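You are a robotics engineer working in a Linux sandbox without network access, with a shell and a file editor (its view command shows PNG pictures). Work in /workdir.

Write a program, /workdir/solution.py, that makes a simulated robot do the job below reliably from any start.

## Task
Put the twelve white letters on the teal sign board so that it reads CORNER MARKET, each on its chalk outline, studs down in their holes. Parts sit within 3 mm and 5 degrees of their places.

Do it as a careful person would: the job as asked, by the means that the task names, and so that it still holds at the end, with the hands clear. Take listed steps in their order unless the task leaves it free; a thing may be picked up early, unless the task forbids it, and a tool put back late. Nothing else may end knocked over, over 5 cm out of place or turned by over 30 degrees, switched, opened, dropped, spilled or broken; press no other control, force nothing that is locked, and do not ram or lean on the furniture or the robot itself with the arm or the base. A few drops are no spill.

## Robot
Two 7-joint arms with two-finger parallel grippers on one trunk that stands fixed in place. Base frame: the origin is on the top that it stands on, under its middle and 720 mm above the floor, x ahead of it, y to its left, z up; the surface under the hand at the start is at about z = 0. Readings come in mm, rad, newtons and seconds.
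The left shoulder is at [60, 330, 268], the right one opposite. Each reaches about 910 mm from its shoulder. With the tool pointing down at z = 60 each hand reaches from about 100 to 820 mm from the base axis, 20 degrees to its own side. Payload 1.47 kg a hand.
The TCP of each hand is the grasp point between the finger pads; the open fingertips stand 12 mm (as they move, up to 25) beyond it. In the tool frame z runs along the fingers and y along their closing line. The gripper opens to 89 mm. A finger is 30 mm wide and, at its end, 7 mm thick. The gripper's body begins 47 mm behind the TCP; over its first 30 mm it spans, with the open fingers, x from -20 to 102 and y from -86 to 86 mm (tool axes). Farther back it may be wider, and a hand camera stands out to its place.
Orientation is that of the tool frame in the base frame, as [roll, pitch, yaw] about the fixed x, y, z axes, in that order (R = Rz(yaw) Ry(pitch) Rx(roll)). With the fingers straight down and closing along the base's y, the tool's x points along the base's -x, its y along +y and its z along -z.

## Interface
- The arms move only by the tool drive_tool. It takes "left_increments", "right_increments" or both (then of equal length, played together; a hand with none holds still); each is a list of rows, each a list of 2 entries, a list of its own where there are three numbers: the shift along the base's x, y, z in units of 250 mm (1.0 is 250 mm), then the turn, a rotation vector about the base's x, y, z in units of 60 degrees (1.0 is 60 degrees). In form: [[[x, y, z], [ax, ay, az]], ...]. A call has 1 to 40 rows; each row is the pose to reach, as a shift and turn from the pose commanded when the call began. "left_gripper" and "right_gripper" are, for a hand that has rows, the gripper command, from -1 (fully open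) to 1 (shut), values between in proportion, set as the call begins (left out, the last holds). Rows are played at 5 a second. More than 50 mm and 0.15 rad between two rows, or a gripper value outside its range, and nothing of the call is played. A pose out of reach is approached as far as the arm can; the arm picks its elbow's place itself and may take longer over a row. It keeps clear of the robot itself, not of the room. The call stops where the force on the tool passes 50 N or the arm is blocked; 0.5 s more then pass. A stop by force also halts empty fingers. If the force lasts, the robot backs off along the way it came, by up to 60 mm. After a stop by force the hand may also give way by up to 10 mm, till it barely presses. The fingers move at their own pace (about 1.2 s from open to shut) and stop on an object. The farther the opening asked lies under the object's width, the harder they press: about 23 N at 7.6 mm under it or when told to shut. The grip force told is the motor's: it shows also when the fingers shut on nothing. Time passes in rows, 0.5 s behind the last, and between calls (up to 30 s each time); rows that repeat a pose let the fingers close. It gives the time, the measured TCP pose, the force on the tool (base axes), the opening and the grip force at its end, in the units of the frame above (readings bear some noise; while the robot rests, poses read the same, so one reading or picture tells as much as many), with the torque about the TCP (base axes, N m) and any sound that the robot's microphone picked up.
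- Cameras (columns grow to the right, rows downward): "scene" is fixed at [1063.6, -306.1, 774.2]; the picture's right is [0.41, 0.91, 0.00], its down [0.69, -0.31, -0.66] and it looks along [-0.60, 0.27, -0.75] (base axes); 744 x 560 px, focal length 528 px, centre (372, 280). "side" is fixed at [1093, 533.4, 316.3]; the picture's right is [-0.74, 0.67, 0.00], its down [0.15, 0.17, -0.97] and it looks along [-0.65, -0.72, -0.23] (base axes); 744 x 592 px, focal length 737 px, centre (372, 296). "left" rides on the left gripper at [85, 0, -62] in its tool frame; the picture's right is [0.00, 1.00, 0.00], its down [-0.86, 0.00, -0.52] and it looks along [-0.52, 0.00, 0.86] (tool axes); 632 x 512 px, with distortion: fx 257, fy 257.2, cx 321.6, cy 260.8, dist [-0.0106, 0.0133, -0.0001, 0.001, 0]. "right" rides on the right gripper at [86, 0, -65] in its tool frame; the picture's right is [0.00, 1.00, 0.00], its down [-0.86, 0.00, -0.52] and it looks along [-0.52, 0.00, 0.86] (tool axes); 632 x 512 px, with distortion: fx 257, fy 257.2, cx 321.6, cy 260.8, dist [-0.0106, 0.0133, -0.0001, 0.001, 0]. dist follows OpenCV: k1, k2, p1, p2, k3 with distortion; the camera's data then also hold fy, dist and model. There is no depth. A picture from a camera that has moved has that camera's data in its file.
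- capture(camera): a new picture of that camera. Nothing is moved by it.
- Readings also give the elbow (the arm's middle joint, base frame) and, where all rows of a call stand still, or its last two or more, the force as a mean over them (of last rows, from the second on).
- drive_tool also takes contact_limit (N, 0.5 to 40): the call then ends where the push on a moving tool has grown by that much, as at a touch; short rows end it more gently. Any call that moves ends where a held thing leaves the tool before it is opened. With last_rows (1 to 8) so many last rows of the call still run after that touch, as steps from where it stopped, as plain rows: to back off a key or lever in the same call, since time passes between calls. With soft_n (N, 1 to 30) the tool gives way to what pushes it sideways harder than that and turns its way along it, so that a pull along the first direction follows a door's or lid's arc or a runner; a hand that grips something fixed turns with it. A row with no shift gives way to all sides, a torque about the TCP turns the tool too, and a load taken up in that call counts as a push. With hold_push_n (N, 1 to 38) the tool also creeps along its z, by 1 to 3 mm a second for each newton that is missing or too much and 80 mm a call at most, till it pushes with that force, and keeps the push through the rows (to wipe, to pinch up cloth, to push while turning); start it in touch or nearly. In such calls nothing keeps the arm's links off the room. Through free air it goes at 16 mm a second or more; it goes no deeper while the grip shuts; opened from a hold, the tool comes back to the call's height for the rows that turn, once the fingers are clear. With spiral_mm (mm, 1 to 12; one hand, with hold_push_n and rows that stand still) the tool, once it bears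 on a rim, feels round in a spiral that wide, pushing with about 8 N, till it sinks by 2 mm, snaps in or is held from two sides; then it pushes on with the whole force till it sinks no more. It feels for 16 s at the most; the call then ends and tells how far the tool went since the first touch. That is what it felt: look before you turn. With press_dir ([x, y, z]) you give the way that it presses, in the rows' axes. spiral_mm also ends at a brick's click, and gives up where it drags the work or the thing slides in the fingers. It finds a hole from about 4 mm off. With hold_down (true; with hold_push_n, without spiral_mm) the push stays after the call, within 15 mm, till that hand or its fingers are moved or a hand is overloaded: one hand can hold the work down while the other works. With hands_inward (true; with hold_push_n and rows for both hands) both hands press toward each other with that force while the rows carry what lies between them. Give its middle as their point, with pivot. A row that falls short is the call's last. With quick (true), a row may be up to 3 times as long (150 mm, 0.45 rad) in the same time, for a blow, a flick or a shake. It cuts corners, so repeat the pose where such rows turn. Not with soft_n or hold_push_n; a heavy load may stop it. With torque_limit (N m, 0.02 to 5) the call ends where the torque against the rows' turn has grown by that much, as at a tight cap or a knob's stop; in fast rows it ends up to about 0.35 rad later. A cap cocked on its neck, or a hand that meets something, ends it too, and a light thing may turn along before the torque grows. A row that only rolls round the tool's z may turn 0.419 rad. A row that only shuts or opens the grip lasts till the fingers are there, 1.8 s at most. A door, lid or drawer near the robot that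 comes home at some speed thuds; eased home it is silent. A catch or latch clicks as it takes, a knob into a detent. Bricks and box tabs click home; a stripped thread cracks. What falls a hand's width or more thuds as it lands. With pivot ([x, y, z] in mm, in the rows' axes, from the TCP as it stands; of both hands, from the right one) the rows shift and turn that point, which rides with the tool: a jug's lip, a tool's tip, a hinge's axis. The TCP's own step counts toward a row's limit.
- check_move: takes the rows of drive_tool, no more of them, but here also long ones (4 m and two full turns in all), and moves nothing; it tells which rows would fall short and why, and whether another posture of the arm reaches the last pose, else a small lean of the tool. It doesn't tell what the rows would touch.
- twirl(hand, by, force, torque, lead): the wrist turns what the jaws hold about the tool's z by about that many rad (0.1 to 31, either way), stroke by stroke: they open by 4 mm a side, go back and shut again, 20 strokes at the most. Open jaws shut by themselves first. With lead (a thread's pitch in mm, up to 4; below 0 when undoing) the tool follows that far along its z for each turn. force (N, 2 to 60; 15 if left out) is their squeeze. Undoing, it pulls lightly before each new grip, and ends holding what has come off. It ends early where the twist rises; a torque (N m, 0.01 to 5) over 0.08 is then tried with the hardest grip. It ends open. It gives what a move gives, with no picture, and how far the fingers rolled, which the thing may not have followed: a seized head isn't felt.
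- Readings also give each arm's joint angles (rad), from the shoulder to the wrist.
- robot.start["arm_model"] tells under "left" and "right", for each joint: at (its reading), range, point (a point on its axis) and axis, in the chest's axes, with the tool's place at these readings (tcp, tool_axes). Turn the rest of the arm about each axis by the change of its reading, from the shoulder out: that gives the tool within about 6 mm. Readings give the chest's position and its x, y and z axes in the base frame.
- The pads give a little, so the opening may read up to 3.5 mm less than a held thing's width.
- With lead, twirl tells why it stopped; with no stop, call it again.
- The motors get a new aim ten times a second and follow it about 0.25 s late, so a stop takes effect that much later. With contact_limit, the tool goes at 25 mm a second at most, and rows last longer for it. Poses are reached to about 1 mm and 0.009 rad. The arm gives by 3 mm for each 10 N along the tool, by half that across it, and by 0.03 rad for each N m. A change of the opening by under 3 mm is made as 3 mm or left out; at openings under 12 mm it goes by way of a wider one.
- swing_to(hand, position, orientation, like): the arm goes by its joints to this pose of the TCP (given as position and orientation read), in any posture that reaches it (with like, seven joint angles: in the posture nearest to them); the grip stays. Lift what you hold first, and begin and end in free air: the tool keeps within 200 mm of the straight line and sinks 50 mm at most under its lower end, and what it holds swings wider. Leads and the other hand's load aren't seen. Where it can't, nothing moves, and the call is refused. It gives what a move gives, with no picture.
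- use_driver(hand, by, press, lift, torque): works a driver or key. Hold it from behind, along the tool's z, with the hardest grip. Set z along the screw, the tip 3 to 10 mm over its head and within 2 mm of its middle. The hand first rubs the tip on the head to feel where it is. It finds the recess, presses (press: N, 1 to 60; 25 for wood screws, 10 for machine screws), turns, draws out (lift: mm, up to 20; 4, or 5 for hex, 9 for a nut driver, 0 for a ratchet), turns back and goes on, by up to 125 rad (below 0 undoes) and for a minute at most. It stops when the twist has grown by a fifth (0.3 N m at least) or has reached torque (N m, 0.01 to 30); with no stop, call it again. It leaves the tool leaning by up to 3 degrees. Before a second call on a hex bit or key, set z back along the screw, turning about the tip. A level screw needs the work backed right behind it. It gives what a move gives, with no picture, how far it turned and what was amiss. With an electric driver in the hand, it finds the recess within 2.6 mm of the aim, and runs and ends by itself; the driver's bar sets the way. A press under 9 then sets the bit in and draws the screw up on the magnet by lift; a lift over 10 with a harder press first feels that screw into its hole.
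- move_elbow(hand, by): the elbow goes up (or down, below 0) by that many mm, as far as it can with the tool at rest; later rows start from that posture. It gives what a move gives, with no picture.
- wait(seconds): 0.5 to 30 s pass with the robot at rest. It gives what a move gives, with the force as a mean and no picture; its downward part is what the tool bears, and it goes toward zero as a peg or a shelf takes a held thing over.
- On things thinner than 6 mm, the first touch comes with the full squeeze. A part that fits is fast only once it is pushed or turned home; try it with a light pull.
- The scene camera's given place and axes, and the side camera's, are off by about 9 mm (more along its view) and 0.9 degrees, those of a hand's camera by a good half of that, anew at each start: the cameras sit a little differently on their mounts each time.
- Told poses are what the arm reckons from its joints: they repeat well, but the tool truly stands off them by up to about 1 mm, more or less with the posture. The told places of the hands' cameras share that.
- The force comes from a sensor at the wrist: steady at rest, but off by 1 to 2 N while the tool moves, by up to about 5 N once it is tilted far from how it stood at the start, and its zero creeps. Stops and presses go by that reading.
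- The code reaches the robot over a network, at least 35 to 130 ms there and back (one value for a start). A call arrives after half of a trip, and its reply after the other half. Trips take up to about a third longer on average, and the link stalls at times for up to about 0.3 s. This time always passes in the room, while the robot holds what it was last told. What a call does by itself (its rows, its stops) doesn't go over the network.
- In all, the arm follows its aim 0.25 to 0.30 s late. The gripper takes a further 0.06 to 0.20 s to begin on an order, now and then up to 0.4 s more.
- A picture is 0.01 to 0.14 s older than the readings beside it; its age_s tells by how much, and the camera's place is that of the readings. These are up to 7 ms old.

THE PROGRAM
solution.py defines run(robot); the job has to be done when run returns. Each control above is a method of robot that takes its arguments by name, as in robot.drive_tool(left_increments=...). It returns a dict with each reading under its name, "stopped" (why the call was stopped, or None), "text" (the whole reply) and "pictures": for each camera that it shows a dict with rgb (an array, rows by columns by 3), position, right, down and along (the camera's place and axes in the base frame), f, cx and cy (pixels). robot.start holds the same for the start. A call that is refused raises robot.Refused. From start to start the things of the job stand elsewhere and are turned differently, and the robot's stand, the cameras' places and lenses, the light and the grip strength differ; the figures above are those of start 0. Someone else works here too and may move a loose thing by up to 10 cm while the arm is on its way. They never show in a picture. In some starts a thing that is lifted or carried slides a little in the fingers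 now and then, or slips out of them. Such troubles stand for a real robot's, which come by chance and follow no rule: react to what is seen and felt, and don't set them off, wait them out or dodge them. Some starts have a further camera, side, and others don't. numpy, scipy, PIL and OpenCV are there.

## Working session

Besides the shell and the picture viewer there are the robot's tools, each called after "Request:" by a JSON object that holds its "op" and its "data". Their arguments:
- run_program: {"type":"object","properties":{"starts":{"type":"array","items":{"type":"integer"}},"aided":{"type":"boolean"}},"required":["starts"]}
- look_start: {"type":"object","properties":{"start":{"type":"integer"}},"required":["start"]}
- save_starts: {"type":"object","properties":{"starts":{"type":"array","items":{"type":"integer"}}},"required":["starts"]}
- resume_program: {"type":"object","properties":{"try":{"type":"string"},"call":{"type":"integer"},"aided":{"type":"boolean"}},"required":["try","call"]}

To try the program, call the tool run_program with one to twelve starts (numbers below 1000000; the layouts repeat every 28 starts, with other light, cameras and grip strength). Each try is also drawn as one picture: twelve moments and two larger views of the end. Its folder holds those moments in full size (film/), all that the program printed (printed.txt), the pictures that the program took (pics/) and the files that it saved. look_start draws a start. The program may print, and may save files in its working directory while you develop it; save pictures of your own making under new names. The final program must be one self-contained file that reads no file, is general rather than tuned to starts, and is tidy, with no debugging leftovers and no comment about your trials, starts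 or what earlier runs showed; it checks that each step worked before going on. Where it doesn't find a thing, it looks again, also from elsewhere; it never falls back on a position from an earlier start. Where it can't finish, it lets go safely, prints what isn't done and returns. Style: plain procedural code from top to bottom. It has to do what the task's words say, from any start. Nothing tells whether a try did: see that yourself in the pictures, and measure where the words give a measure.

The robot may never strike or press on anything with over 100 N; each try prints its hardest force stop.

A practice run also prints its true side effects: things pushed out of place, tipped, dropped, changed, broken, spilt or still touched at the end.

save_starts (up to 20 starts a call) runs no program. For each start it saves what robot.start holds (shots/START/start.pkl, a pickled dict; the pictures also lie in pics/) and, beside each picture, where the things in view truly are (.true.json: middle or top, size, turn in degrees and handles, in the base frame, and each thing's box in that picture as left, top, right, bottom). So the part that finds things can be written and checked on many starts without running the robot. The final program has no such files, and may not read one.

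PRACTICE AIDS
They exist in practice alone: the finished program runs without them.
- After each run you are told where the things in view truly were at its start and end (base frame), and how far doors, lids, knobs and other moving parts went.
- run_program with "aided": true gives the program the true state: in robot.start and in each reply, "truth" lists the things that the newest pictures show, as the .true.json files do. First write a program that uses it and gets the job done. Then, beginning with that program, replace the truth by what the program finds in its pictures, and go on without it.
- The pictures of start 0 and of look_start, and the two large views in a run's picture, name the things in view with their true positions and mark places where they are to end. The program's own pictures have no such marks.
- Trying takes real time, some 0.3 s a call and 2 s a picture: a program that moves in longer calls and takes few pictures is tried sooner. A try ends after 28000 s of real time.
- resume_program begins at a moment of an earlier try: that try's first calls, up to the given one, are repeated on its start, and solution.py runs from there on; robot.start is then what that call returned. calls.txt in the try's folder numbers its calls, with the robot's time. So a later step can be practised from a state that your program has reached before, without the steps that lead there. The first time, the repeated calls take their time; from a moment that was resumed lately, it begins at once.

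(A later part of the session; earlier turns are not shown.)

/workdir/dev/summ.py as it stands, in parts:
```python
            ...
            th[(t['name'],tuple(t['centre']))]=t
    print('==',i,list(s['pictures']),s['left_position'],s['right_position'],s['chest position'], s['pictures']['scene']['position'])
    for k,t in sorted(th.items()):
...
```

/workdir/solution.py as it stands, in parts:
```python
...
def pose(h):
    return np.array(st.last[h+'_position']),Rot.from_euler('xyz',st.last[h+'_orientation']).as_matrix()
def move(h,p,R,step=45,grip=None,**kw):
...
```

View /workdir/view/a.png

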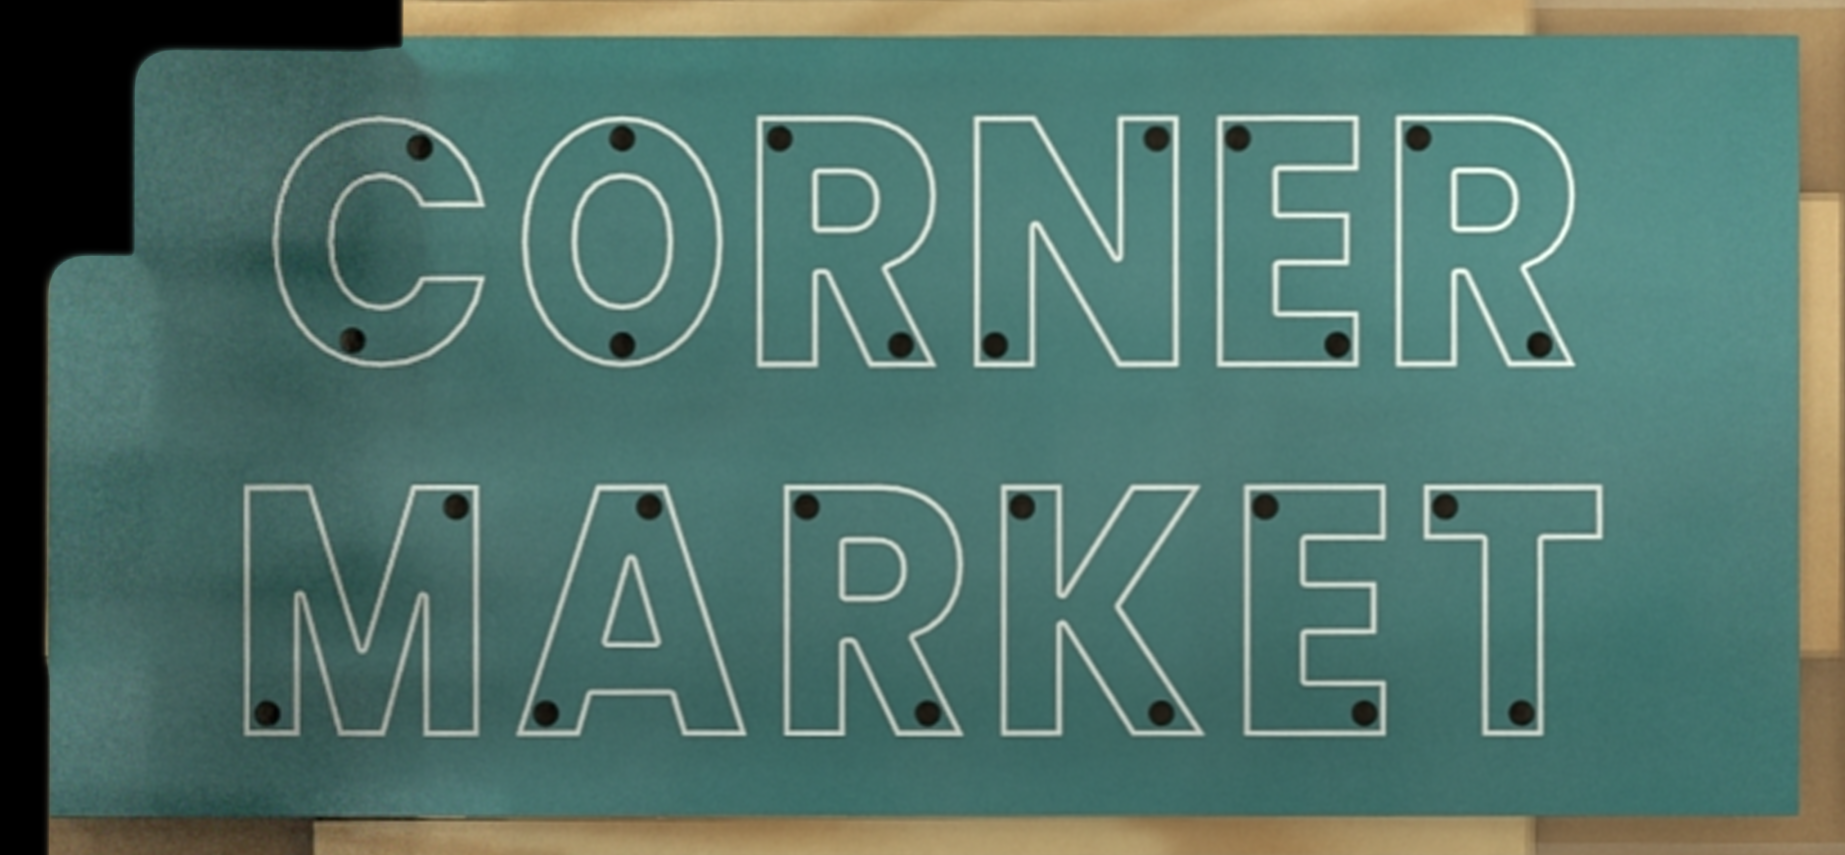

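```bash
cd /workdir; cat > dev/shapes.py <<'E'
import numpy as np, cv2, pickle
from scipy.ndimage import map_coordinates
M=np.load('dev/mosaic.npy').astype(np.float32)[:,:,0]
def px(p): return np.c_[(np.array(p)[:,0]-922.5)/4.5,(427.5-np.array(p)[:,1])/4.5]
def samp(P): return map_coordinates(M,[950-P[...,1]*10,P[...,0]*10+2050],order=1)
wid=[]
def ridge(P,n):
    t=np.linspace(-1.8,1.8,37)
    for it in range(3):
        s=samp(P[:,None]+t[None,:,None]*n[:,None]); b=np.sort(s,1)[:,3:4]; w=np.maximum(s-b-.3*(s.max(1,keepdims=True)-b),0)
        P=P+n*((w*t).sum(1)/w.sum(1))[:,None]
    wid.append(((s-b).sum(1)*.1/(s.max(1)-b[:,0])).mean())
    return P
def line(a,b):
    d=(b-a)/np.linalg.norm(b-a); n=np.array([-d[1],d[0]]); L=np.linalg.norm(b-a)
    m=min(L*.3,8 if L>20 else 2.5)
    P=ridge(a+np.linspace(m,L-m,30)[:,None]*d,np.tile(n,(30,1)))
    c=P.mean(0); e=np.linalg.svd(P-c)[2][0]; e*=np.sign(e@d)
    if abs(e[0])<.04: e=np.array([0,np.sign(e[1])])
    if abs(e[1])<.04: e=np.array([np.sign(e[0]),0])
    return c,e
def inter(l1,l2):
    t=np.linalg.solve(np.c_[l1[1],-l2[1]],l2[0]-l1[0]); return l1[0]+t[0]*l1[1]
def poly(p,off=.5):
    p=px(p); L=[]
    for a,b in zip(p,np.roll(p,-1,0)):
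        c,e=line(a,b); L.append((c+off*np.array([-e[1],e[0]]),e))
    return np.array([inter(L[i-1],L[i]) for i in range(len(L))])
def curve(p,n,off=.5):
    p=px(p)
    from scipy.interpolate import splprep,splev
    for it in range(2):
        tck,_=splprep(p.T,s=0 if it==0 else .05,k=3 if len(p)>3 else 2); t=np.linspace(0,1,60 if it==0 else n)
        P=np.array(splev(t,tck)).T; d=np.array(splev(t,tck,der=1)).T; d/=np.linalg.norm(d,axis=1)[:,None]; nn=np.c_[-d[:,1],d[:,0]]
        if it==0: p=ridge(P,nn)
    return P+off*nn
S={}
# clockwise outer rings, anticlockwise holes
S['M']=[poly([(247,733),(247,487),(310,487),(362,660),(414,487),(477,487),(477,733),(426,733),(426,585),(383,733),(339,733),(297,585),(297,733)])]
S['A']=[poly([(519,733),(598,487),(665,487),(744,733),(685,733),(673,692),(589,692),(578,733)]),poly([(631,550),(602,646),(660,646)])]
S['K']=[poly([(1004,733),(1004,487),(1059,487),(1059,602),(1134,487),(1197,487),(1117,605),(1202,733),(1137,733),(1059,617),(1059,733)])]
S['E']=[poly([(1247,733),(1247,487),(1384,487),(1384,537),(1302,537),(1302,584),(1375,584),(1375,632),(1302,632),(1302,683),(1384,683),(1384,733)])]
S['E2']=[poly(np.array([(1247,733),(1247,487),(1384,487),(1384,537),(1302,537),(1302,584),(1375,584),(1375,632),(1302,632),(1302,683),(1384,683),(1384,733)])+[-27,-369])]
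S['T']=[poly([(1485,733),(1485,537),(1427,537),(1427,487),(1601,487),(1601,537),(1541,537),(1541,733)])]
S['N']=[poly([(977,365),(977,119),(1033,119),(1121,268),(1121,119),(1177,119),(1177,365),(1120,365),(1032,216),(1032,365)])]
np.set_printoptions(precision=2,suppress=True,linewidth=200)
for k,v in S.items():
    for r in v: print(k,r.tolist().__len__(),' '.join('%.2f,%.2f'%tuple(q) for q in r))
def pr(n,r): print(n,' '.join('%.2f,%.2f'%tuple(q) for q in r))
for dx,dy in((0,0),(-27,-369),(612,-369)):
    o=np.array([dx,dy])
    for n,a,b in(('left',(787,733),(787,487)),('top',(787,487),(870,487)),('legR',(912,638),(960,733)),('bot',(960,733),(899,733)),('legL',(899,733),(853,641)),('stemR',(842,641),(842,733)),('hl',(842,540),(842,598)),('hb',(842,598),(880,598)),('ht',(880,540),(842,540))):
        c,e=line(*px([a+o,b+o])); print(n,c+.5*np.array([-e[1],e[0]]),e,end=' | ')
    print()
    pr('bowl',curve(np.array([(870,487),(900,489),(935,505),(955,535),(961,565),(954,598),(936,622),(920,633)])+o,13))
    pr('hole',curve(np.array([(868,598),(886,597),(902,586),(907,569),(902,551),(886,541),(868,540)])+o,9))
    pr('slit',curve(np.array([(845,639),(847,639),(849,639),(851,640)])+o,3))
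t=np.radians(np.linspace(90,-270,25))
pr('Oo',curve(np.c_[622+99*np.cos(t),241-123*np.sin(t)],25)); pr('Oi',curve(np.c_[622+49*np.cos(t),241+66*np.sin(t)],17))
pr('Co',curve([(479,293),(456,334),(420,358),(381,364),(335,353),(293,313),(275,241),(293,170),(335,130),(381,119),(420,125),(456,149),(479,190)],21))
pr('Ci',curve([(418,197),(403,182),(381,175),(352,186),(335,211),(330,241),(335,272),(352,297),(381,308),(403,301),(418,286)],15))
for a,b in(((483,204),(423,204)),((423,279),(483,279))):
    c,e=line(*px([a,b])); print(c+.5*np.array([-e[1],e[0]]))
print(np.median(wid))
E
python3 dev/shapes.py
```

```text
M 13 -150.67,-68.34 -150.67,-12.79 -135.96,-12.79 -124.53,-49.68 -113.45,-12.78 -98.75,-12.78 -98.75,-68.43 -110.83,-68.43 -110.83,-36.29 -119.62,-68.36 -129.73,-68.36 -138.59,-35.93 -138.59,-68.34
A 8 -90.30,-68.40 -72.46,-12.81 -56.98,-12.81 -39.20,-68.37 -53.25,-68.37 -55.97,-59.28 -73.65,-59.28 -76.33,-68.40
A 3 -64.81,-28.68 -70.28,-47.74 -59.24,-47.74
K 11 17.53,-68.36 17.53,-12.78 30.82,-12.78 30.82,-37.32 46.41,-12.78 61.73,-12.78 43.80,-39.73 62.65,-68.36 46.57,-68.36 30.81,-43.32 30.81,-68.36
E 12 71.58,-68.39 71.58,-12.73 102.80,-12.73 102.80,-24.83 84.96,-24.83 84.96,-34.37 100.71,-34.37 100.71,-45.80 85.02,-45.80 85.02,-56.30 102.80,-56.30 102.80,-68.39
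E2 12 65.56,13.64 65.56,69.30 96.78,69.30 96.78,57.21 78.90,57.21 78.90,47.69 94.69,47.69 94.69,36.22 78.93,36.22 78.93,25.74 96.77,25.74 96.77,13.64
T 8 124.48,-68.36 124.48,-24.74 111.51,-24.74 111.51,-12.75 150.91,-12.75 150.91,-24.72 137.75,-24.72 137.75,-68.36
N 10 11.56,13.58 11.56,69.18 24.94,69.18 43.46,37.35 43.46,69.20 56.75,69.20 56.75,13.62 43.38,13.62 24.85,45.42 24.85,13.58
left [-30.71 -40.56] [0. 1.] | top [-20.89 -12.79] [1. 0.] | legR [  3.34 -57.16] [ 0.45 -0.89] | bot [  1.56 -68.39] [-1.  0.] | legL [-10.81 -57.89] [-0.43  0.9 ] | stemR [-17.41 -57.67] [ 0. -1.] | hl [-17.42 -31.44] [ 0. -1.] | hb [-13.67 -37.47] [1. 0.] | ht [-13.67 -25.42] [-1.  0.] | 
bowl -11.66,-12.83 -7.59,-12.86 -3.47,-13.53 0.41,-15.05 3.76,-17.51 6.32,-20.78 7.97,-24.61 8.76,-28.70 8.68,-32.87 7.74,-36.91 5.89,-40.63 3.14,-43.75 -0.52,-45.93
hole -12.12,-37.46 -9.22,-37.38 -6.70,-36.34 -5.15,-34.23 -4.66,-31.47 -5.17,-28.70 -6.70,-26.58 -9.23,-25.53 -12.11,-25.45
slit -17.84,-48.18 -17.19,-46.89 -15.58,-47.34
left [-36.71  41.44] [0. 1.] | top [-26.89  69.18] [1. 0.] | legR [-2.69 24.82] [ 0.45 -0.89] | bot [-4.44 13.59] [-1.  0.] | legL [-16.83  24.09] [-0.43  0.9 ] | stemR [-23.41  24.33] [ 0. -1.] | hl [-23.4   50.56] [ 0. -1.] | hb [-19.67  44.49] [1. 0.] | ht [-19.67  56.55] [-1.  0.] | 
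bowl -17.64,69.16 -13.60,69.09 -9.47,68.42 -5.58,66.93 -2.26,64.45 0.30,61.16 1.99,57.35 2.74,53.26 2.65,49.11 1.76,45.06 -0.08,41.32 -2.86,38.21 -6.49,36.06
hole -18.11,44.51 -15.24,44.57 -12.73,45.61 -11.18,47.71 -10.68,50.47 -11.19,53.24 -12.72,55.35 -15.24,56.43 -18.07,56.53
slit -23.84,33.73 -23.23,35.04 -21.71,34.94
left [105.27  41.44] [0. 1.] | top [115.11  69.3 ] [1. 0.] | legR [139.32  24.83] [ 0.45 -0.89] | bot [137.56  13.7 ] [-1.  0.] | legL [125.2   24.11] [-0.43  0.9 ] | stemR [118.57  24.33] [ 0. -1.] | hl [118.58  50.56] [ 0. -1.] | hb [122.33  44.58] [1. 0.] | ht [122.33  56.69] [-1.  0.] | 
bowl 124.35,69.27 128.39,69.21 132.52,68.54 136.41,67.04 139.73,64.55 142.28,61.27 143.96,57.45 144.70,53.35 144.60,49.20 143.71,45.15 141.87,41.42 139.09,38.32 135.46,36.16
hole 123.91,44.61 126.77,44.68 129.26,45.75 130.79,47.86 131.28,50.62 130.77,53.38 129.24,55.49 126.73,56.58 123.90,56.67
slit 118.19,33.89 118.94,35.23 120.21,35.20
Oo -66.79,69.07 -60.27,67.99 -54.52,64.79 -50.03,59.99 -46.94,54.22 -45.18,47.91 -44.61,41.43 -45.17,34.91 -46.92,28.59 -50.00,22.84 -54.49,18.03 -60.22,14.76 -66.71,13.65 -73.21,14.74 -78.96,17.94 -83.46,22.73 -86.56,28.52 -88.31,34.81 -88.87,41.31 -88.33,47.82 -86.59,54.12 -83.49,59.90 -79.00,64.70 -73.28,67.95 -66.78,69.08
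Oi -66.77,27.33 -62.18,28.52 -58.82,31.89 -57.06,36.40 -56.61,41.34 -57.09,46.24 -58.80,50.81 -62.14,54.19 -66.71,55.40 -71.31,54.22 -74.66,50.85 -76.42,46.33 -76.88,41.43 -76.41,36.46 -74.71,31.95 -71.35,28.54 -66.77,27.33
Co -98.40,29.90 -101.40,23.49 -106.18,18.32 -112.33,14.90 -119.23,13.65 -126.21,14.27 -132.67,17.05 -137.94,21.70 -141.56,27.72 -143.62,34.40 -144.25,41.36 -143.67,48.32 -141.60,55.00 -137.98,61.01 -132.68,65.63 -126.22,68.39 -119.23,68.95 -112.31,67.76 -106.15,64.36 -101.38,59.20 -98.36,52.72
Ci -112.54,50.97 -115.38,53.93 -119.23,55.38 -123.37,55.01 -126.87,52.97 -129.30,49.59 -130.64,45.62 -131.00,41.35 -130.60,37.09 -129.31,33.10 -126.86,29.73 -123.33,27.66 -119.21,27.30 -115.36,28.72 -112.53,31.68
[-104.33   49.1 ]
[-104.33   33.63]
1.2916815
```

```bash
cd /workdir; cat > dev/kin0.py <<'E'
import numpy as np, time, pickle, cv2
from types import SimpleNamespace
from scipy.spatial.transform import Rotation
def turn(v):
    v=np.asarray(v,float)
    return Rotation.from_rotvec(v.reshape(-1,3)).as_matrix().reshape(v.shape[:-1]+(3,3))
def rotvec(R):
    return Rotation.from_matrix(R.reshape(-1,3,3)).as_rotvec().reshape(R.shape[:-2]+(3,))
def frame(R=np.eye(3),p=(0,0,0)):
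    R,p=np.asarray(R,float),np.asarray(p,float)
    T=np.zeros(np.broadcast_shapes(R.shape[:-2],p.shape[:-1])+(4,4)); T[...,:3,:3]=R; T[...,:3,3]=p; T[...,3,3]=1
    return T
def make_arm(start,hand):
    m=start['arm_model'][hand]; chest=frame(np.array(start['chest axes']).T,start['chest position'])
    axis=np.array(m['axis'])@chest[:3,:3].T; axis/=np.linalg.norm(axis,axis=1)[:,None]
    point=np.array(m['point'])@chest[:3,:3].T+chest[:3,3]
    K=np.zeros((7,4,4)); K[:,:3,:3]=np.cross(np.eye(3)[None],axis[:,None]); K[:,:3,3]=-np.cross(axis,point)
    return SimpleNamespace(at=np.array(m['at']),range=np.array(m['range']),axis=axis,point=point,K=K,K2=K@K,tool=chest@frame(np.array(m['tool_axes']).T,m['tcp']))
def links(arm,q):
    a=(q-arm.at)[...,None,None]; E=np.eye(4)+np.sin(a)*arm.K+(1-np.cos(a))*arm.K2
    for i in range(1,7): E[...,i,:,:]=E[...,i-1,:,:]@E[...,i,:,:]
    return E
def fk(arm,q): return links(arm,np.asarray(q,float))[...,6,:,:]@arm.tool
def ik(arm,T,q,n=40,pull=.1):
    q=np.array(np.broadcast_to(q,np.broadcast_shapes(T.shape[:-2],np.shape(q)[:-1])+(7,)),float)
    for it in range(n):
        E=links(arm,q); F=E[...,6,:,:]@arm.tool
        e=np.concatenate([(T[...,:3,3]-F[...,:3,3])/300,rotvec(T[...,:3,:3]@np.swapaxes(F[...,:3,:3],-1,-2))],-1)
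        w=(E[...,:3,:3]@arm.axis[...,None])[...,0]; p=(E[...,:3,:3]@arm.point[...,None])[...,0]+E[...,:3,3]
        Jt=np.concatenate([np.cross(w,F[...,None,:3,3]-p)/300,w],-1); J=np.swapaxes(Jt,-1,-2)
        z=np.zeros_like(q)
        if it<n-8: z[...,2]=-pull*q[...,2]
        d=z+(Jt@np.linalg.solve(J@Jt+2e-3*np.eye(6),(e-(J@z[...,None])[...,0])[...,None]))[...,0]
        q+=d*np.minimum(1,.5/np.abs(d).max(-1,keepdims=True).clip(1e-9))
        q[...,[0,4,6]]=(q[...,[0,4,6]]+np.pi)%(2*np.pi)-np.pi
        q=np.clip(q,arm.range[:,0],arm.range[:,1])
    return q,np.linalg.norm(e,axis=-1)*300
DOWN=np.diag([-1.,1,-1])
def ori(yaw=0,pitch=0,roll=0):
    return turn([0,0,np.radians(yaw)])@turn([0,np.radians(pitch),0])@turn([np.radians(roll),0,0])@DOWN
def tcp(r,h): return frame(Rotation.from_euler('xyz',r[h+'_orientation']).as_matrix(),r[h+'_position'])
E
cat dev/kin0.py > solution.py; cat >> solution.py <<'E'
def run(robot):
    np.set_printoptions(precision=2,suppress=True,linewidth=200)
    arms={h:make_arm(robot.start,h) for h in('left','right')}
    last=[robot.start]; shots=[]
    def swing(h,p,R):
        T=frame(R,p); a=arms[h]; s=-1 if h=='left' else 1
        az=np.arctan2(p[1]-a.point[0,1],p[0]-a.point[0,0])
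        seeds=np.array([[s*az,0,0,1.5,0,1.4,j] for j in(-2,0,2)])
        q,e=ik(a,T,seeds); k=np.argmin(e+abs(q[:,6])); q=q[k]
        t=time.time(); c=last[0]['clock']
        try: r=robot.swing_to(hand=h,position=list(map(float,p)),orientation=list(Rotation.from_matrix(R).as_euler('xyz')),like=list(q))
        except robot.Refused as ex: print('refused',h,p,e[k],q,ex); return
        last[0]=r; F=tcp(r,h); qq=np.array(r[h+'_joint angles'])
        print(h,p,'ik %.1f dt %.1f sim %.1f'%(e[k],time.time()-t,r['clock']-c),'err',F[:3,3]-p,np.degrees(rotvec(F[:3,:3]@R.T)),'q',q,'dq',qq-q,'fk',fk(a,qq)[:3,3]-F[:3,3],r['stopped'])
        return r
    def snap(h,tag=''):
        r=robot.capture(camera=h); shots.append(dict(cam=h,tag=tag,pic=r['pictures'][h],read={k:v for k,v in last[0].items() if k!='pictures'},truth=r.get('truth')))
    r=swing('right',[250,-520,300],ori()); print(r['text'][:300])
    for p,R in(([450,40,200],ori()),([450,40,200],ori(90)),([450,40,200],ori(-90)),([450,40,200],ori(180)),([740,0,150],ori(0,-30)),([740,0,150],ori(180,31)),([100,170,150],ori(0,20)),([40,178,100],ori(0,20)),([40,178,100],ori(180,-25)),([40,178,100],ori(180,0)),([40,178,100],ori(0,0)),([400,300,120],ori(0,-60)),([400,300,120],ori(90,-60))):
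        if swing('left',p,R): snap('left'); 
    swing('left',[400,300,120],ori())
    for g in(-1,-.5,-.25,0,.25,.5,.75,1,-1):
        c=last[0]['clock']; last[0]=r=robot.drive_tool(left_increments=[[[0,0,0],[0,0,0]]],left_gripper=g); print(g,r['left_gripper_width'],r['left_finger_force'],r['clock']-c)
        if g in(-.25,.5,1): snap('left','grip'); snap('side','grip')
    for g in(-1,-.25,1):
        robot.drive_tool(left_increments=[[[0,0,0],[0,0,0]]],left_gripper=g)
        swing('left',[400,300,45],ori())
        r=robot.drive_tool(left_increments=[[[0,0,-.02*i],[0,0,0]] for i in range(1,9)],contact_limit=2); print(r['stopped'],r['left_position'],r['left_wrist_force'],r['left_gripper_width'])
        r=robot.drive_tool(left_increments=[[[0,0,.1],[0,0,0]]]); print(r['left_position'],r['left_wrist_force'])
    swing('left',[250,520,300],ori())
    for p,R in(([450,40,200],ori()),([130,-100,100],ori()),([130,84,100],ori()),([40,178,100],ori(0,20)),([740,-100,150],ori(180,31))):
        if swing('right',p,R): snap('right'); snap('scene')
    pickle.dump(dict(start=robot.start,shots=shots),open('shots.pkl','wb'))
E
```

```text
(no output)
```

Request:
{"op": "run_program", "data": {"starts": [24]}}

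```text
start 24: the program ran to its end; ended at 88 s after 65 calls; force stops 0; side effects: none; picture: runs/005_start24/film.png
truly, at the start (base frame, mm): cut c letter middle [451.0, -113.0, 30.0], turned 180.0 degrees; cut o letter middle [248.0, -110.0, 14.0], turned -158.0 degrees; cut r letter middle [519.0, -259.0, 18.0], turned -122.0 degrees; cut n letter middle [709.0, -113.0, 30.0], turned 180.0 degrees; cut e letter middle [428.0, -289.0, 16.0], turned 162.0 degrees; cut r letter middle [834.0, -45.0, 18.0], turned -15.0 degrees; cut m letter middle [623.0, -113.0, 30.0], turned 180.0 degrees; cut a letter middle [358.0, -144.0, 16.0], turned 111.0 degrees; cut r letter middle [183.0, -12.0, 30.0], turned -180.0 degrees; cut k letter middle [717.0, -276.0, 16.0], turned 170.0 degrees; cut e letter middle [792.0, 152.0, 14.0], turned 42.0 degrees; cut t letter middle [825.0, -111.0, 16.0], turned -172.0 degrees; sign board middle [455.0, 36.0, 20.0], turned 180.0 degrees; sign jig board middle [455.0, -54.0, 13.0], turned 180.0 degrees
truly, at the end (base frame, mm): cut c letter middle [451.0, -113.0, 30.0], turned 180.0 degrees; cut o letter middle [248.0, -110.0, 14.0], turned -158.0 degrees; cut r letter middle [519.0, -259.0, 18.0], turned -122.0 degrees; cut n letter middle [709.0, -113.0, 30.0], turned 180.0 degrees; cut e letter middle [428.0, -289.0, 16.0], turned 162.0 degrees; cut r letter middle [834.0, -45.0, 18.0], turned -15.0 degrees; cut m letter middle [623.0, -113.0, 30.0], turned 180.0 degrees; cut a letter middle [358.0, -144.0, 16.0], turned 111.0 degrees; cut r letter middle [183.0, -12.0, 30.0], turned -180.0 degrees; cut k letter middle [717.0, -276.0, 16.0], turned 170.0 degrees; cut e letter middle [792.0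, 152.0, 14.0], turned 42.0 degrees; cut t letter middle [825.0, -111.0, 16.0], turned -172.0 degrees; orange t-shirt middle [978.0, -117.0, 44.0], its own corners (two of the hem, then the upper outer ends) [[970.0, -23.0, 3.0], [996.0, -127.0, 2.0], [849.0, -36.0, 4.0], [1037.0, -48.0, 1.0]], the middle of its top edge [946.0, -227.0, 5.0], 12% lying open; sign jig board middle [455.0, -54.0, 13.0], turned 180.0 degrees; sign board middle [455.0, 36.0, 20.0], turned 180.0 degrees
00000000000014
left [400, 300, 45] ik 0.0 dt 0.8 sim 1.9 err [-0.1  0.  -0.1] [-0.03 -0.    0.21] q [ 0.15 -0.04 -0.06  2.71 -0.01  0.47 -3.05] dq [ 0.04 -0.   -0.05 -0.   -0.    0.    0.  ] fk [0.41 0.46 0.74] None
stopped in row 8 (left hand): the force on the tool changed by as much as was asked; the commanded pose now lies on the row's line, as far along as the tool got [400.7, 300.0, 12.3] [0.2, 0.1, 0.6] 88.8
[399.9, 299.9, 37.7] [0.1, 0.0, -0.4]
left [400, 300, 45] ik 0.0 dt 0.6 sim 5.2 err [0.3 0.1 0.6] [-0.03 -0.23  0.21] q [ 0.15 -0.04 -0.06  2.71 -0.01  0.47 -3.05] dq [ 0.04 -0.   -0.04  0.   -0.   -0.    0.01] fk [-0.21 -0.26  0.25] None
stopped in row 7 (left hand): the force on the tool changed by as much as was asked; the commanded pose now lies on the row's line, as far along as the tool got [400.4, 300.3, 23.5] [-1.2, 0.7, 5.0] 46.8
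[399.4, 300.1, 47.2] [0.0, 0.2, -0.1]
left [400, 300, 45] ik 0.0 dt 0.6 sim 5.2 err [-0.2  0.1 -0.6] [-0.03 -0.11  0.21] q [ 0.15 -0.04 -0.06  2.71 -0.01  0.47 -3.05] dq [ 0.04  0.   -0.04  0.   -0.   -0.    0.01] fk [-0.01 -0.1   0.28] None
stopped in row 6 (left hand): the force on the tool changed by as much as was asked; the commanded pose now lies on the row's line, as far along as the tool got [399.2, 300.2, 24.5] [-0.8, 0.1, 1.1] 0.0
[399.8, 299.7, 49.6] [0.0, -0.2, 0.1]
left [250, 520, 300] ik 0.0 dt 4.9 sim 9.3 err [-0.7  0.3  0.2] [-0.03 -0.11  0.21] q [-0.9  -0.74  0.08  2.45  0.06  1.42  2.29] dq [-0.01 -0.    0.01  0.    0.01 -0.   -0.01] fk [0.24 0.45 0.14] None
right [450, 40, 200] ik 0.0 dt 4.4 sim 6.0 err [ 0.6  0.1 -0.2] [-0.32  0.   -0.09] q [ 0.75  0.25  0.01  1.81 -0.    1.08 -2.38] dq [-0.06  0.    0.07 -0.01 -0.02  0.01  0.02] fk [ 0.07 -0.32 -0.02] None
right [130, -100, 100] ik 0.0 dt 1.6 sim 2.3 err [-0.3  0.  -0.1] [-0.21 -0.23 -0.21] q [ 1.33 -0.64 -0.06  3.   -0.05  0.78 -1.83] dq [-0.    0.    0.   -0.   -0.    0.    0.01] fk [ 0.21 -0.24  0.06] None
right [130, 84, 100] ik 0.0 dt 1.3 sim 1.8 err [-0.1  0.2 -0.1] [-0.09 -0.23 -0.09] q [ 1.38  0.04  0.03  2.4  -0.    0.7  -1.74] dq [ 0.01  0.   -0.01 -0.   -0.01  0.    0.01] fk [-0.2  -0.62 -0.12] None
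refused right [40, 178, 100] 2.368030290496588e-13 [ 1.5   0.32 -0.01  2.03  0.47  0.87 -1.97] it found no way there; nothing moved
right [740, -100, 150] ik 0.0 dt 2.6 sim 3.6 err [ 0.2 -0.2 -0.1] [-0.02  0.    0.1 ] q [ 0.46  0.63 -0.14  1.6  -0.26  0.42  0.59] dq [ 0.   -0.   -0.   -0.    0.01 -0.   -0.01] fk [0.05 0.86 0.79] None
```

```bash
cd /workdir; cat runs/005*/printed.txt; python3 -c "
import pickle,cv2,numpy as np
W=np.zeros((4*330,4*440,3),np.uint8)
for k,i in enumerate(range(12,28)):
    s=pickle.load(open(f'shots/{i}/start.pkl','rb')); im=cv2.resize(s['pictures']['scene']['rgb'][:,:,::-1],(440,330),interpolation=cv2.INTER_AREA); cv2.putText(im,str(i),(5,20),0,.7,(0,255,255),2)
    W[k//4*330:k//4*330+330,k%4*440:k%4*440+440]=im
cv2.imwrite('view/a.jpg',W)"
```

```text
right [250, -520, 300] ik 0.0 dt 4.6 sim 6.1 err [-0.2  0.  -0.2] [-0.09  0.11  0.09] q [-0.9  -0.74  0.08  2.45  0.06  1.42  2.29] dq [ 0.01 -0.   -0.    0.   -0.01 -0.    0.  ] fk [0.01 0.12 0.17] None
clock: 6.1
left_position: [383.8, 79.0, 287.0]
left_orientation: [3.141, 0.0, 3.14]
left_wrist_force: [0.0, 0.1, 0.1]
left_ft_torque: [-0.01, 0.0, 0.0]
left_gripper_width: 88.8
left_finger_force: 0.0
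left_joint angles: [0.691, -0.232, -0.028, 2.115, -0.007, 1.258, -2.477]
left_elbow: [47.9, 341.7, 5
left [450, 40, 200] ik 0.0 dt 1.0 sim 1.3 err [-0.2  0.7 -0.3] [ 0.03 -0.   -0.09] q [ 0.64  0.08  0.    2.03 -0.    1.03 -2.5 ] dq [ 0.04 -0.   -0.04  0.    0.    0.   -0.  ] fk [0.49 0.11 1.03] None
left [450, 40, 200] ik 0.0 dt 1.8 sim 2.6 err [-0.2  0.   0.5] [0.11 0.02 0.22] q [ 0.64  0.08  0.    2.03 -0.    1.03 -0.93] dq [ 0.06 -0.   -0.07 -0.    0.01  0.   -0.  ] fk [0.47 0.44 0.95] None
left [450, 40, 200] ik 0.0 dt 2.8 sim 4.4 err [0.  0.4 0.1] [-0.17 -0.09 -0.1 ] q [ 0.64  0.08 -0.01  2.03  0.    1.03  2.21] dq [ 0.11 -0.   -0.12  0.01  0.01 -0.   -0.01] fk [-0.17  0.41 -0.3 ] None
left [450, 40, 200] ik 0.0 dt 1.7 sim 2.6 err [0.3 0.1 0. ] [-0.09  0.06 -0.23] q [ 0.64  0.08 -0.    2.03  0.    1.03  0.64] dq [ 0.03  0.   -0.04 -0.    0.01  0.   -0.01] fk [0.62 0.52 0.59] None
left [740, 0, 150] ik 0.0 dt 2.5 sim 4.1 err [ 0.2  0.4 -0.1] [-0.18 -0.08 -0.01] q [ 0.45  0.79  0.06  1.3  -0.48  0.64 -2.32] dq [-0.   -0.   -0.    0.01  0.   -0.01  0.  ] fk [-0.57 -0.17 -0.8 ] None
left [740, 0, 150] ik 0.0 dt 2.6 sim 4.3 err [-0.2 -0.4 -0.2] [ 0.28  0.12 -0.12] q [ 0.6   0.78 -0.14  1.33 -0.29  0.58  0.73] dq [ 0.01  0.   -0.01 -0.    0.01  0.   -0.01] fk [-0.03 -0.74  0.78] None
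left [100, 170, 150] ik 0.0 dt 2.6 sim 4.0 err [ 0.1  0.  -0.1] [ 0.02 -0.    0.2 ] q [ 1.12 -1.   -0.19  3.    0.14  1.32 -2.16] dq [ 0.   -0.   -0.01  0.   -0.    0.    0.01] fk [ 0.04 -0.01  0.41] None
refused left [40, 178, 100] 32.41154433364705 [ 1.2  -1.18  0.02  3.16  0.36  1.26 -2.07] it found no way there; nothing moved
refused left [40, 178, 100] 20.177339069731776 [ 1.15 -1.08 -0.05  3.16  0.37  1.24  0.98] it found no way there; nothing moved
refused left [40, 178, 100] 48.988274577108484 [ 1.78 -1.34 -0.15  3.16 -0.15  1.24  1.8 ] it found no way there; nothing moved
refused left [40, 178, 100] 48.51435850890469 [ 1.61 -1.34  0.16  3.16  0.17  1.25 -1.55] it found no way there; nothing moved
left [400, 300, 120] ik 0.0 dt 2.9 sim 4.6 err [-0.2 -0.2 -0.3] [-0.01  0.13  0.01] q [ 0.15 -0.48 -0.05  3.04 -2.91  0.48 -0.17] dq [ 0.01 -0.   -0.01  0.    0.   -0.   -0.01] fk [-0.28 -0.27 -0.04] None
left [400, 300, 120] ik 0.0 dt 2.2 sim 3.1 err [ 0.1 -0.5 -0.5] [0.22 0.05 0.07] q [ 0.48  0.22  0.12  2.33 -0.82  1.45 -0.47] dq [-0.02  0.01  0.02 -0.   -0.    0.01  0.  ] fk [-0.15 -0.14  0.01] None
left [400, 300, 120] ik 0.0 dt 2.7 sim 3.8 err [-0.1  0.  -0.1] [-0.09 -0.11  0.09] q [ 0.16 -0.26 -0.07  2.65 -0.03  0.75 -3.03] dq [ 0.03 -0.   -0.03  0.   -0.01 -0.    0.01] fk [0.08 0.09 0.41] None
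-1 88.8 0.1 0.7000000000000028
-0.5 66.8 0.0 1.1999999999999957
-0.25 56.0 0.0 1.0
0 44.0 0.0 1.3000000000000043
0.25 32.8 0.0 1.1999999999999957
0.5 22.0 0.1 1.2000000000000028
0.75 10.8 0.1 1.2999999999999972
1 0.0 23.4 1.2000000000000028
-1 88.8 0.0 2.1000000000000014
left [400, 300, 45] ik 0.0 dt 0.8 sim 1.9 err [-0.1  0.  -0.1] [-0.03 -0.    0.21] q [ 0.15 -0.04 -0.06  2.71 -0.01  0.47 -3.05] dq [ 0.04 -0.   -0.05 -0.   -0.    0.    0.  ] fk [0.41 0.46 0.74] None
stopped in row 8 (left hand): the force on the tool changed by as much as was asked; the commanded pose now lies on the row's line, as far along as the tool got [400.7, 300.0, 12.3] [0.2, 0.1, 0.6] 88.8
[399.9, 299.9, 37.7] [0.1, 0.0, -0.4]
left [400, 300, 45] ik 0.0 dt 0.6 sim 5.2 err [0.3 0.1 0.6] [-0.03 -0.23  0.21] q [ 0.15 -0.04 -0.06  2.71 -0.01  0.47 -3.05] dq [ 0.04 -0.   -0.04  0.   -0.   -0.    0.01] fk [-0.21 -0.26  0.25] None
stopped in row 7 (left hand): the force on the tool changed by as much as was asked; the commanded pose now lies on the row's line, as far along as the tool got [400.4, 300.3, 23.5] [-1.2, 0.7, 5.0] 46.8
[399.4, 300.1, 47.2] [0.0, 0.2, -0.1]
left [400, 300, 45] ik 0.0 dt 0.6 sim 5.2 err [-0.2  0.1 -0.6] [-0.03 -0.11  0.21] q [ 0.15 -0.04 -0.06  2.71 -0.01  0.47 -3.05] dq [ 0.04  0.   -0.04  0.   -0.   -0.    0.01] fk [-0.01 -0.1   0.28] None
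stopped in row 6 (left hand): the force on the tool changed by as much as was asked; the commanded pose now lies on the row's line, as far along as the tool got [399.2, 300.2, 24.5] [-0.8, 0.1, 1.1] 0.0
[399.8, 299.7, 49.6] [0.0, -0.2, 0.1]
left [250, 520, 300] ik 0.0 dt 4.9 sim 9.3 err [-0.7  0.3  0.2] [-0.03 -0.11  0.21] q [-0.9  -0.74  0.08  2.45  0.06  1.42  2.29] dq [-0.01 -0.    0.01  0.    0.01 -0.   -0.01] fk [0.24 0.45 0.14] None
right [450, 40, 200] ik 0.0 dt 4.4 sim 6.0 err [ 0.6  0.1 -0.2] [-0.32  0.   -0.09] q [ 0.75  0.25  0.01  1.81 -0.    1.08 -2.38] dq [-0.06  0.    0.07 -0.01 -0.02  0.01  0.02] fk [ 0.07 -0.32 -0.02] None
right [130, -100, 100] ik 0.0 dt 1.6 sim 2.3 err [-0.3  0.  -0.1] [-0.21 -0.23 -0.21] q [ 1.33 -0.64 -0.06  3.   -0.05  0.78 -1.83] dq [-0.    0.    0.   -0.   -0.    0.    0.01] fk [ 0.21 -0.24  0.06] None
right [130, 84, 100] ik 0.0 dt 1.3 sim 1.8 err [-0.1  0.2 -0.1] [-0.09 -0.23 -0.09] q [ 1.38  0.04  0.03  2.4  -0.    0.7  -1.74] dq [ 0.01  0.   -0.01 -0.   -0.01  0.    0.01] fk [-0.2  -0.62 -0.12] None
refused right [40, 178, 100] 2.368030290496588e-13 [ 1.5   0.32 -0.01  2.03  0.47  0.87 -1.97] it found no way there; nothing moved
right [740, -100, 150] ik 0.0 dt 2.6 sim 3.6 err [ 0.2 -0.2 -0.1] [-0.02  0.    0.1 ] q [ 0.46  0.63 -0.14  1.6  -0.26  0.42  0.59] dq [ 0.   -0.   -0.   -0.    0.01 -0.   -0.01] fk [0.05 0.86 0.79] None
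```

View /workdir/view/a.jpg

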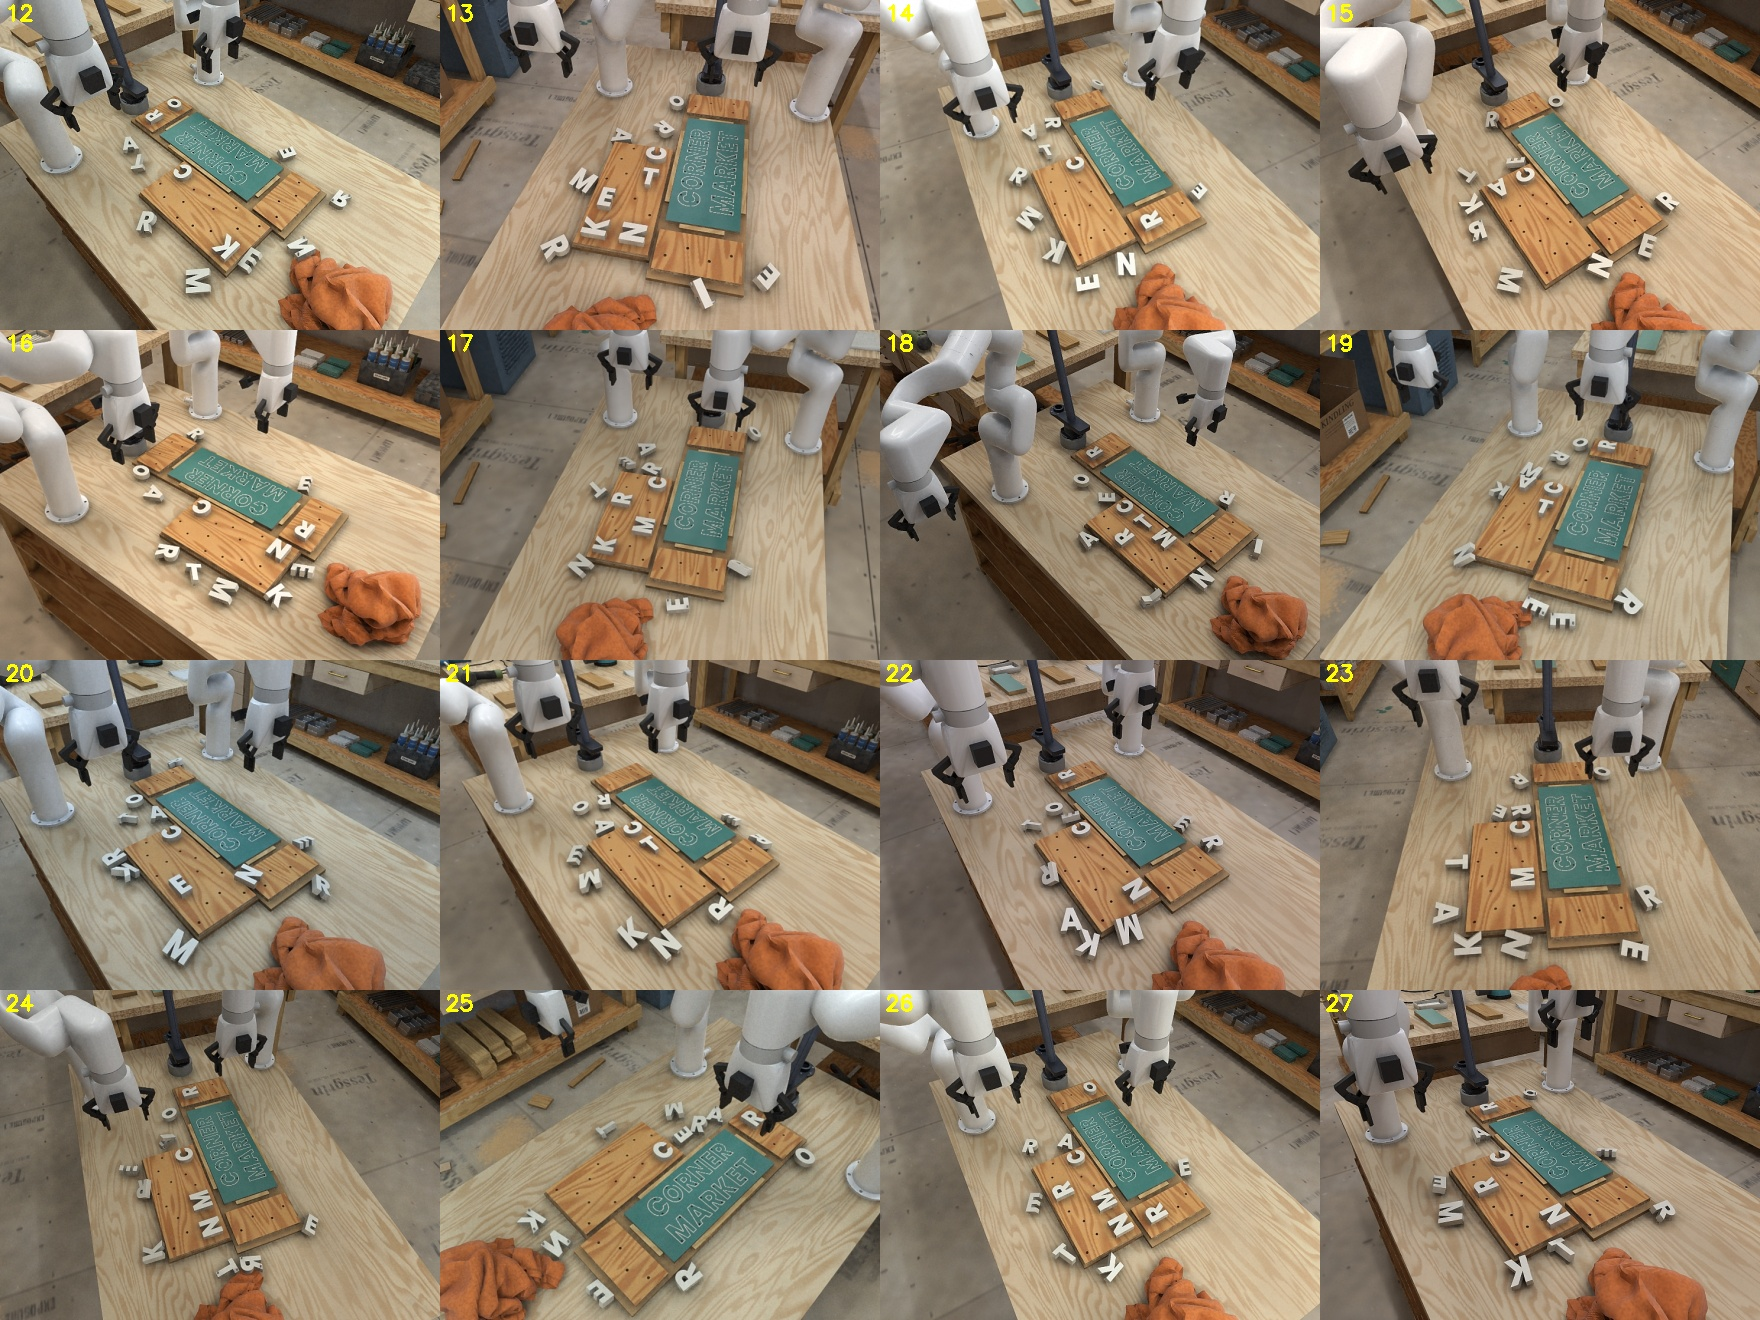

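```bash
cd /workdir; cat > dev/sheet.py <<'E'
import pickle,cv2,numpy as np,sys
def sheet(ims,cols,out,size=None):
    if size: ims=[cv2.resize(i,size,interpolation=cv2.INTER_AREA) for i in ims]
    h=max(i.shape[0] for i in ims); w=max(i.shape[1] for i in ims); rows=-(-len(ims)//cols)
    W=np.zeros((rows*h,cols*w,3),np.uint8)
    for k,im in enumerate(ims): W[k//cols*h:k//cols*h+im.shape[0],k%cols*w:k%cols*w+im.shape[1]]=im
    cv2.imwrite(out,W[:,:,::-1],[cv2.IMWRITE_JPEG_QUALITY,92] if out.endswith('jpg') else [])
if __name__=='__main__':
    d=pickle.load(open(sys.argv[1],'rb')); print([(i,s['cam'],s['tag']) for i,s in enumerate(d['shots'])])
    sheet([d['shots'][int(i)]['pic']['rgb'] for i in sys.argv[2].split(',')],int(sys.argv[3]),'view/a.jpg')
E
python3 dev/sheet.py runs/005_start24/shots.pkl 4,5,6,10,11,19 3
```

```text
[(0, 'left', ''), (1, 'left', ''), (2, 'left', ''), (3, 'left', ''), (4, 'left', ''), (5, 'left', ''), (6, 'left', ''), (7, 'left', ''), (8, 'left', ''), (9, 'left', 'grip'), (10, 'side', 'grip'), (11, 'left', 'grip'), (12, 'side', 'grip'), (13, 'left', 'grip'), (14, 'side', 'grip'), (15, 'right', ''), (16, 'scene', ''), (17, 'right', ''), (18, 'scene', ''), (19, 'right', ''), (20, 'scene', ''), (21, 'right', ''), (22, 'scene', '')]
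```

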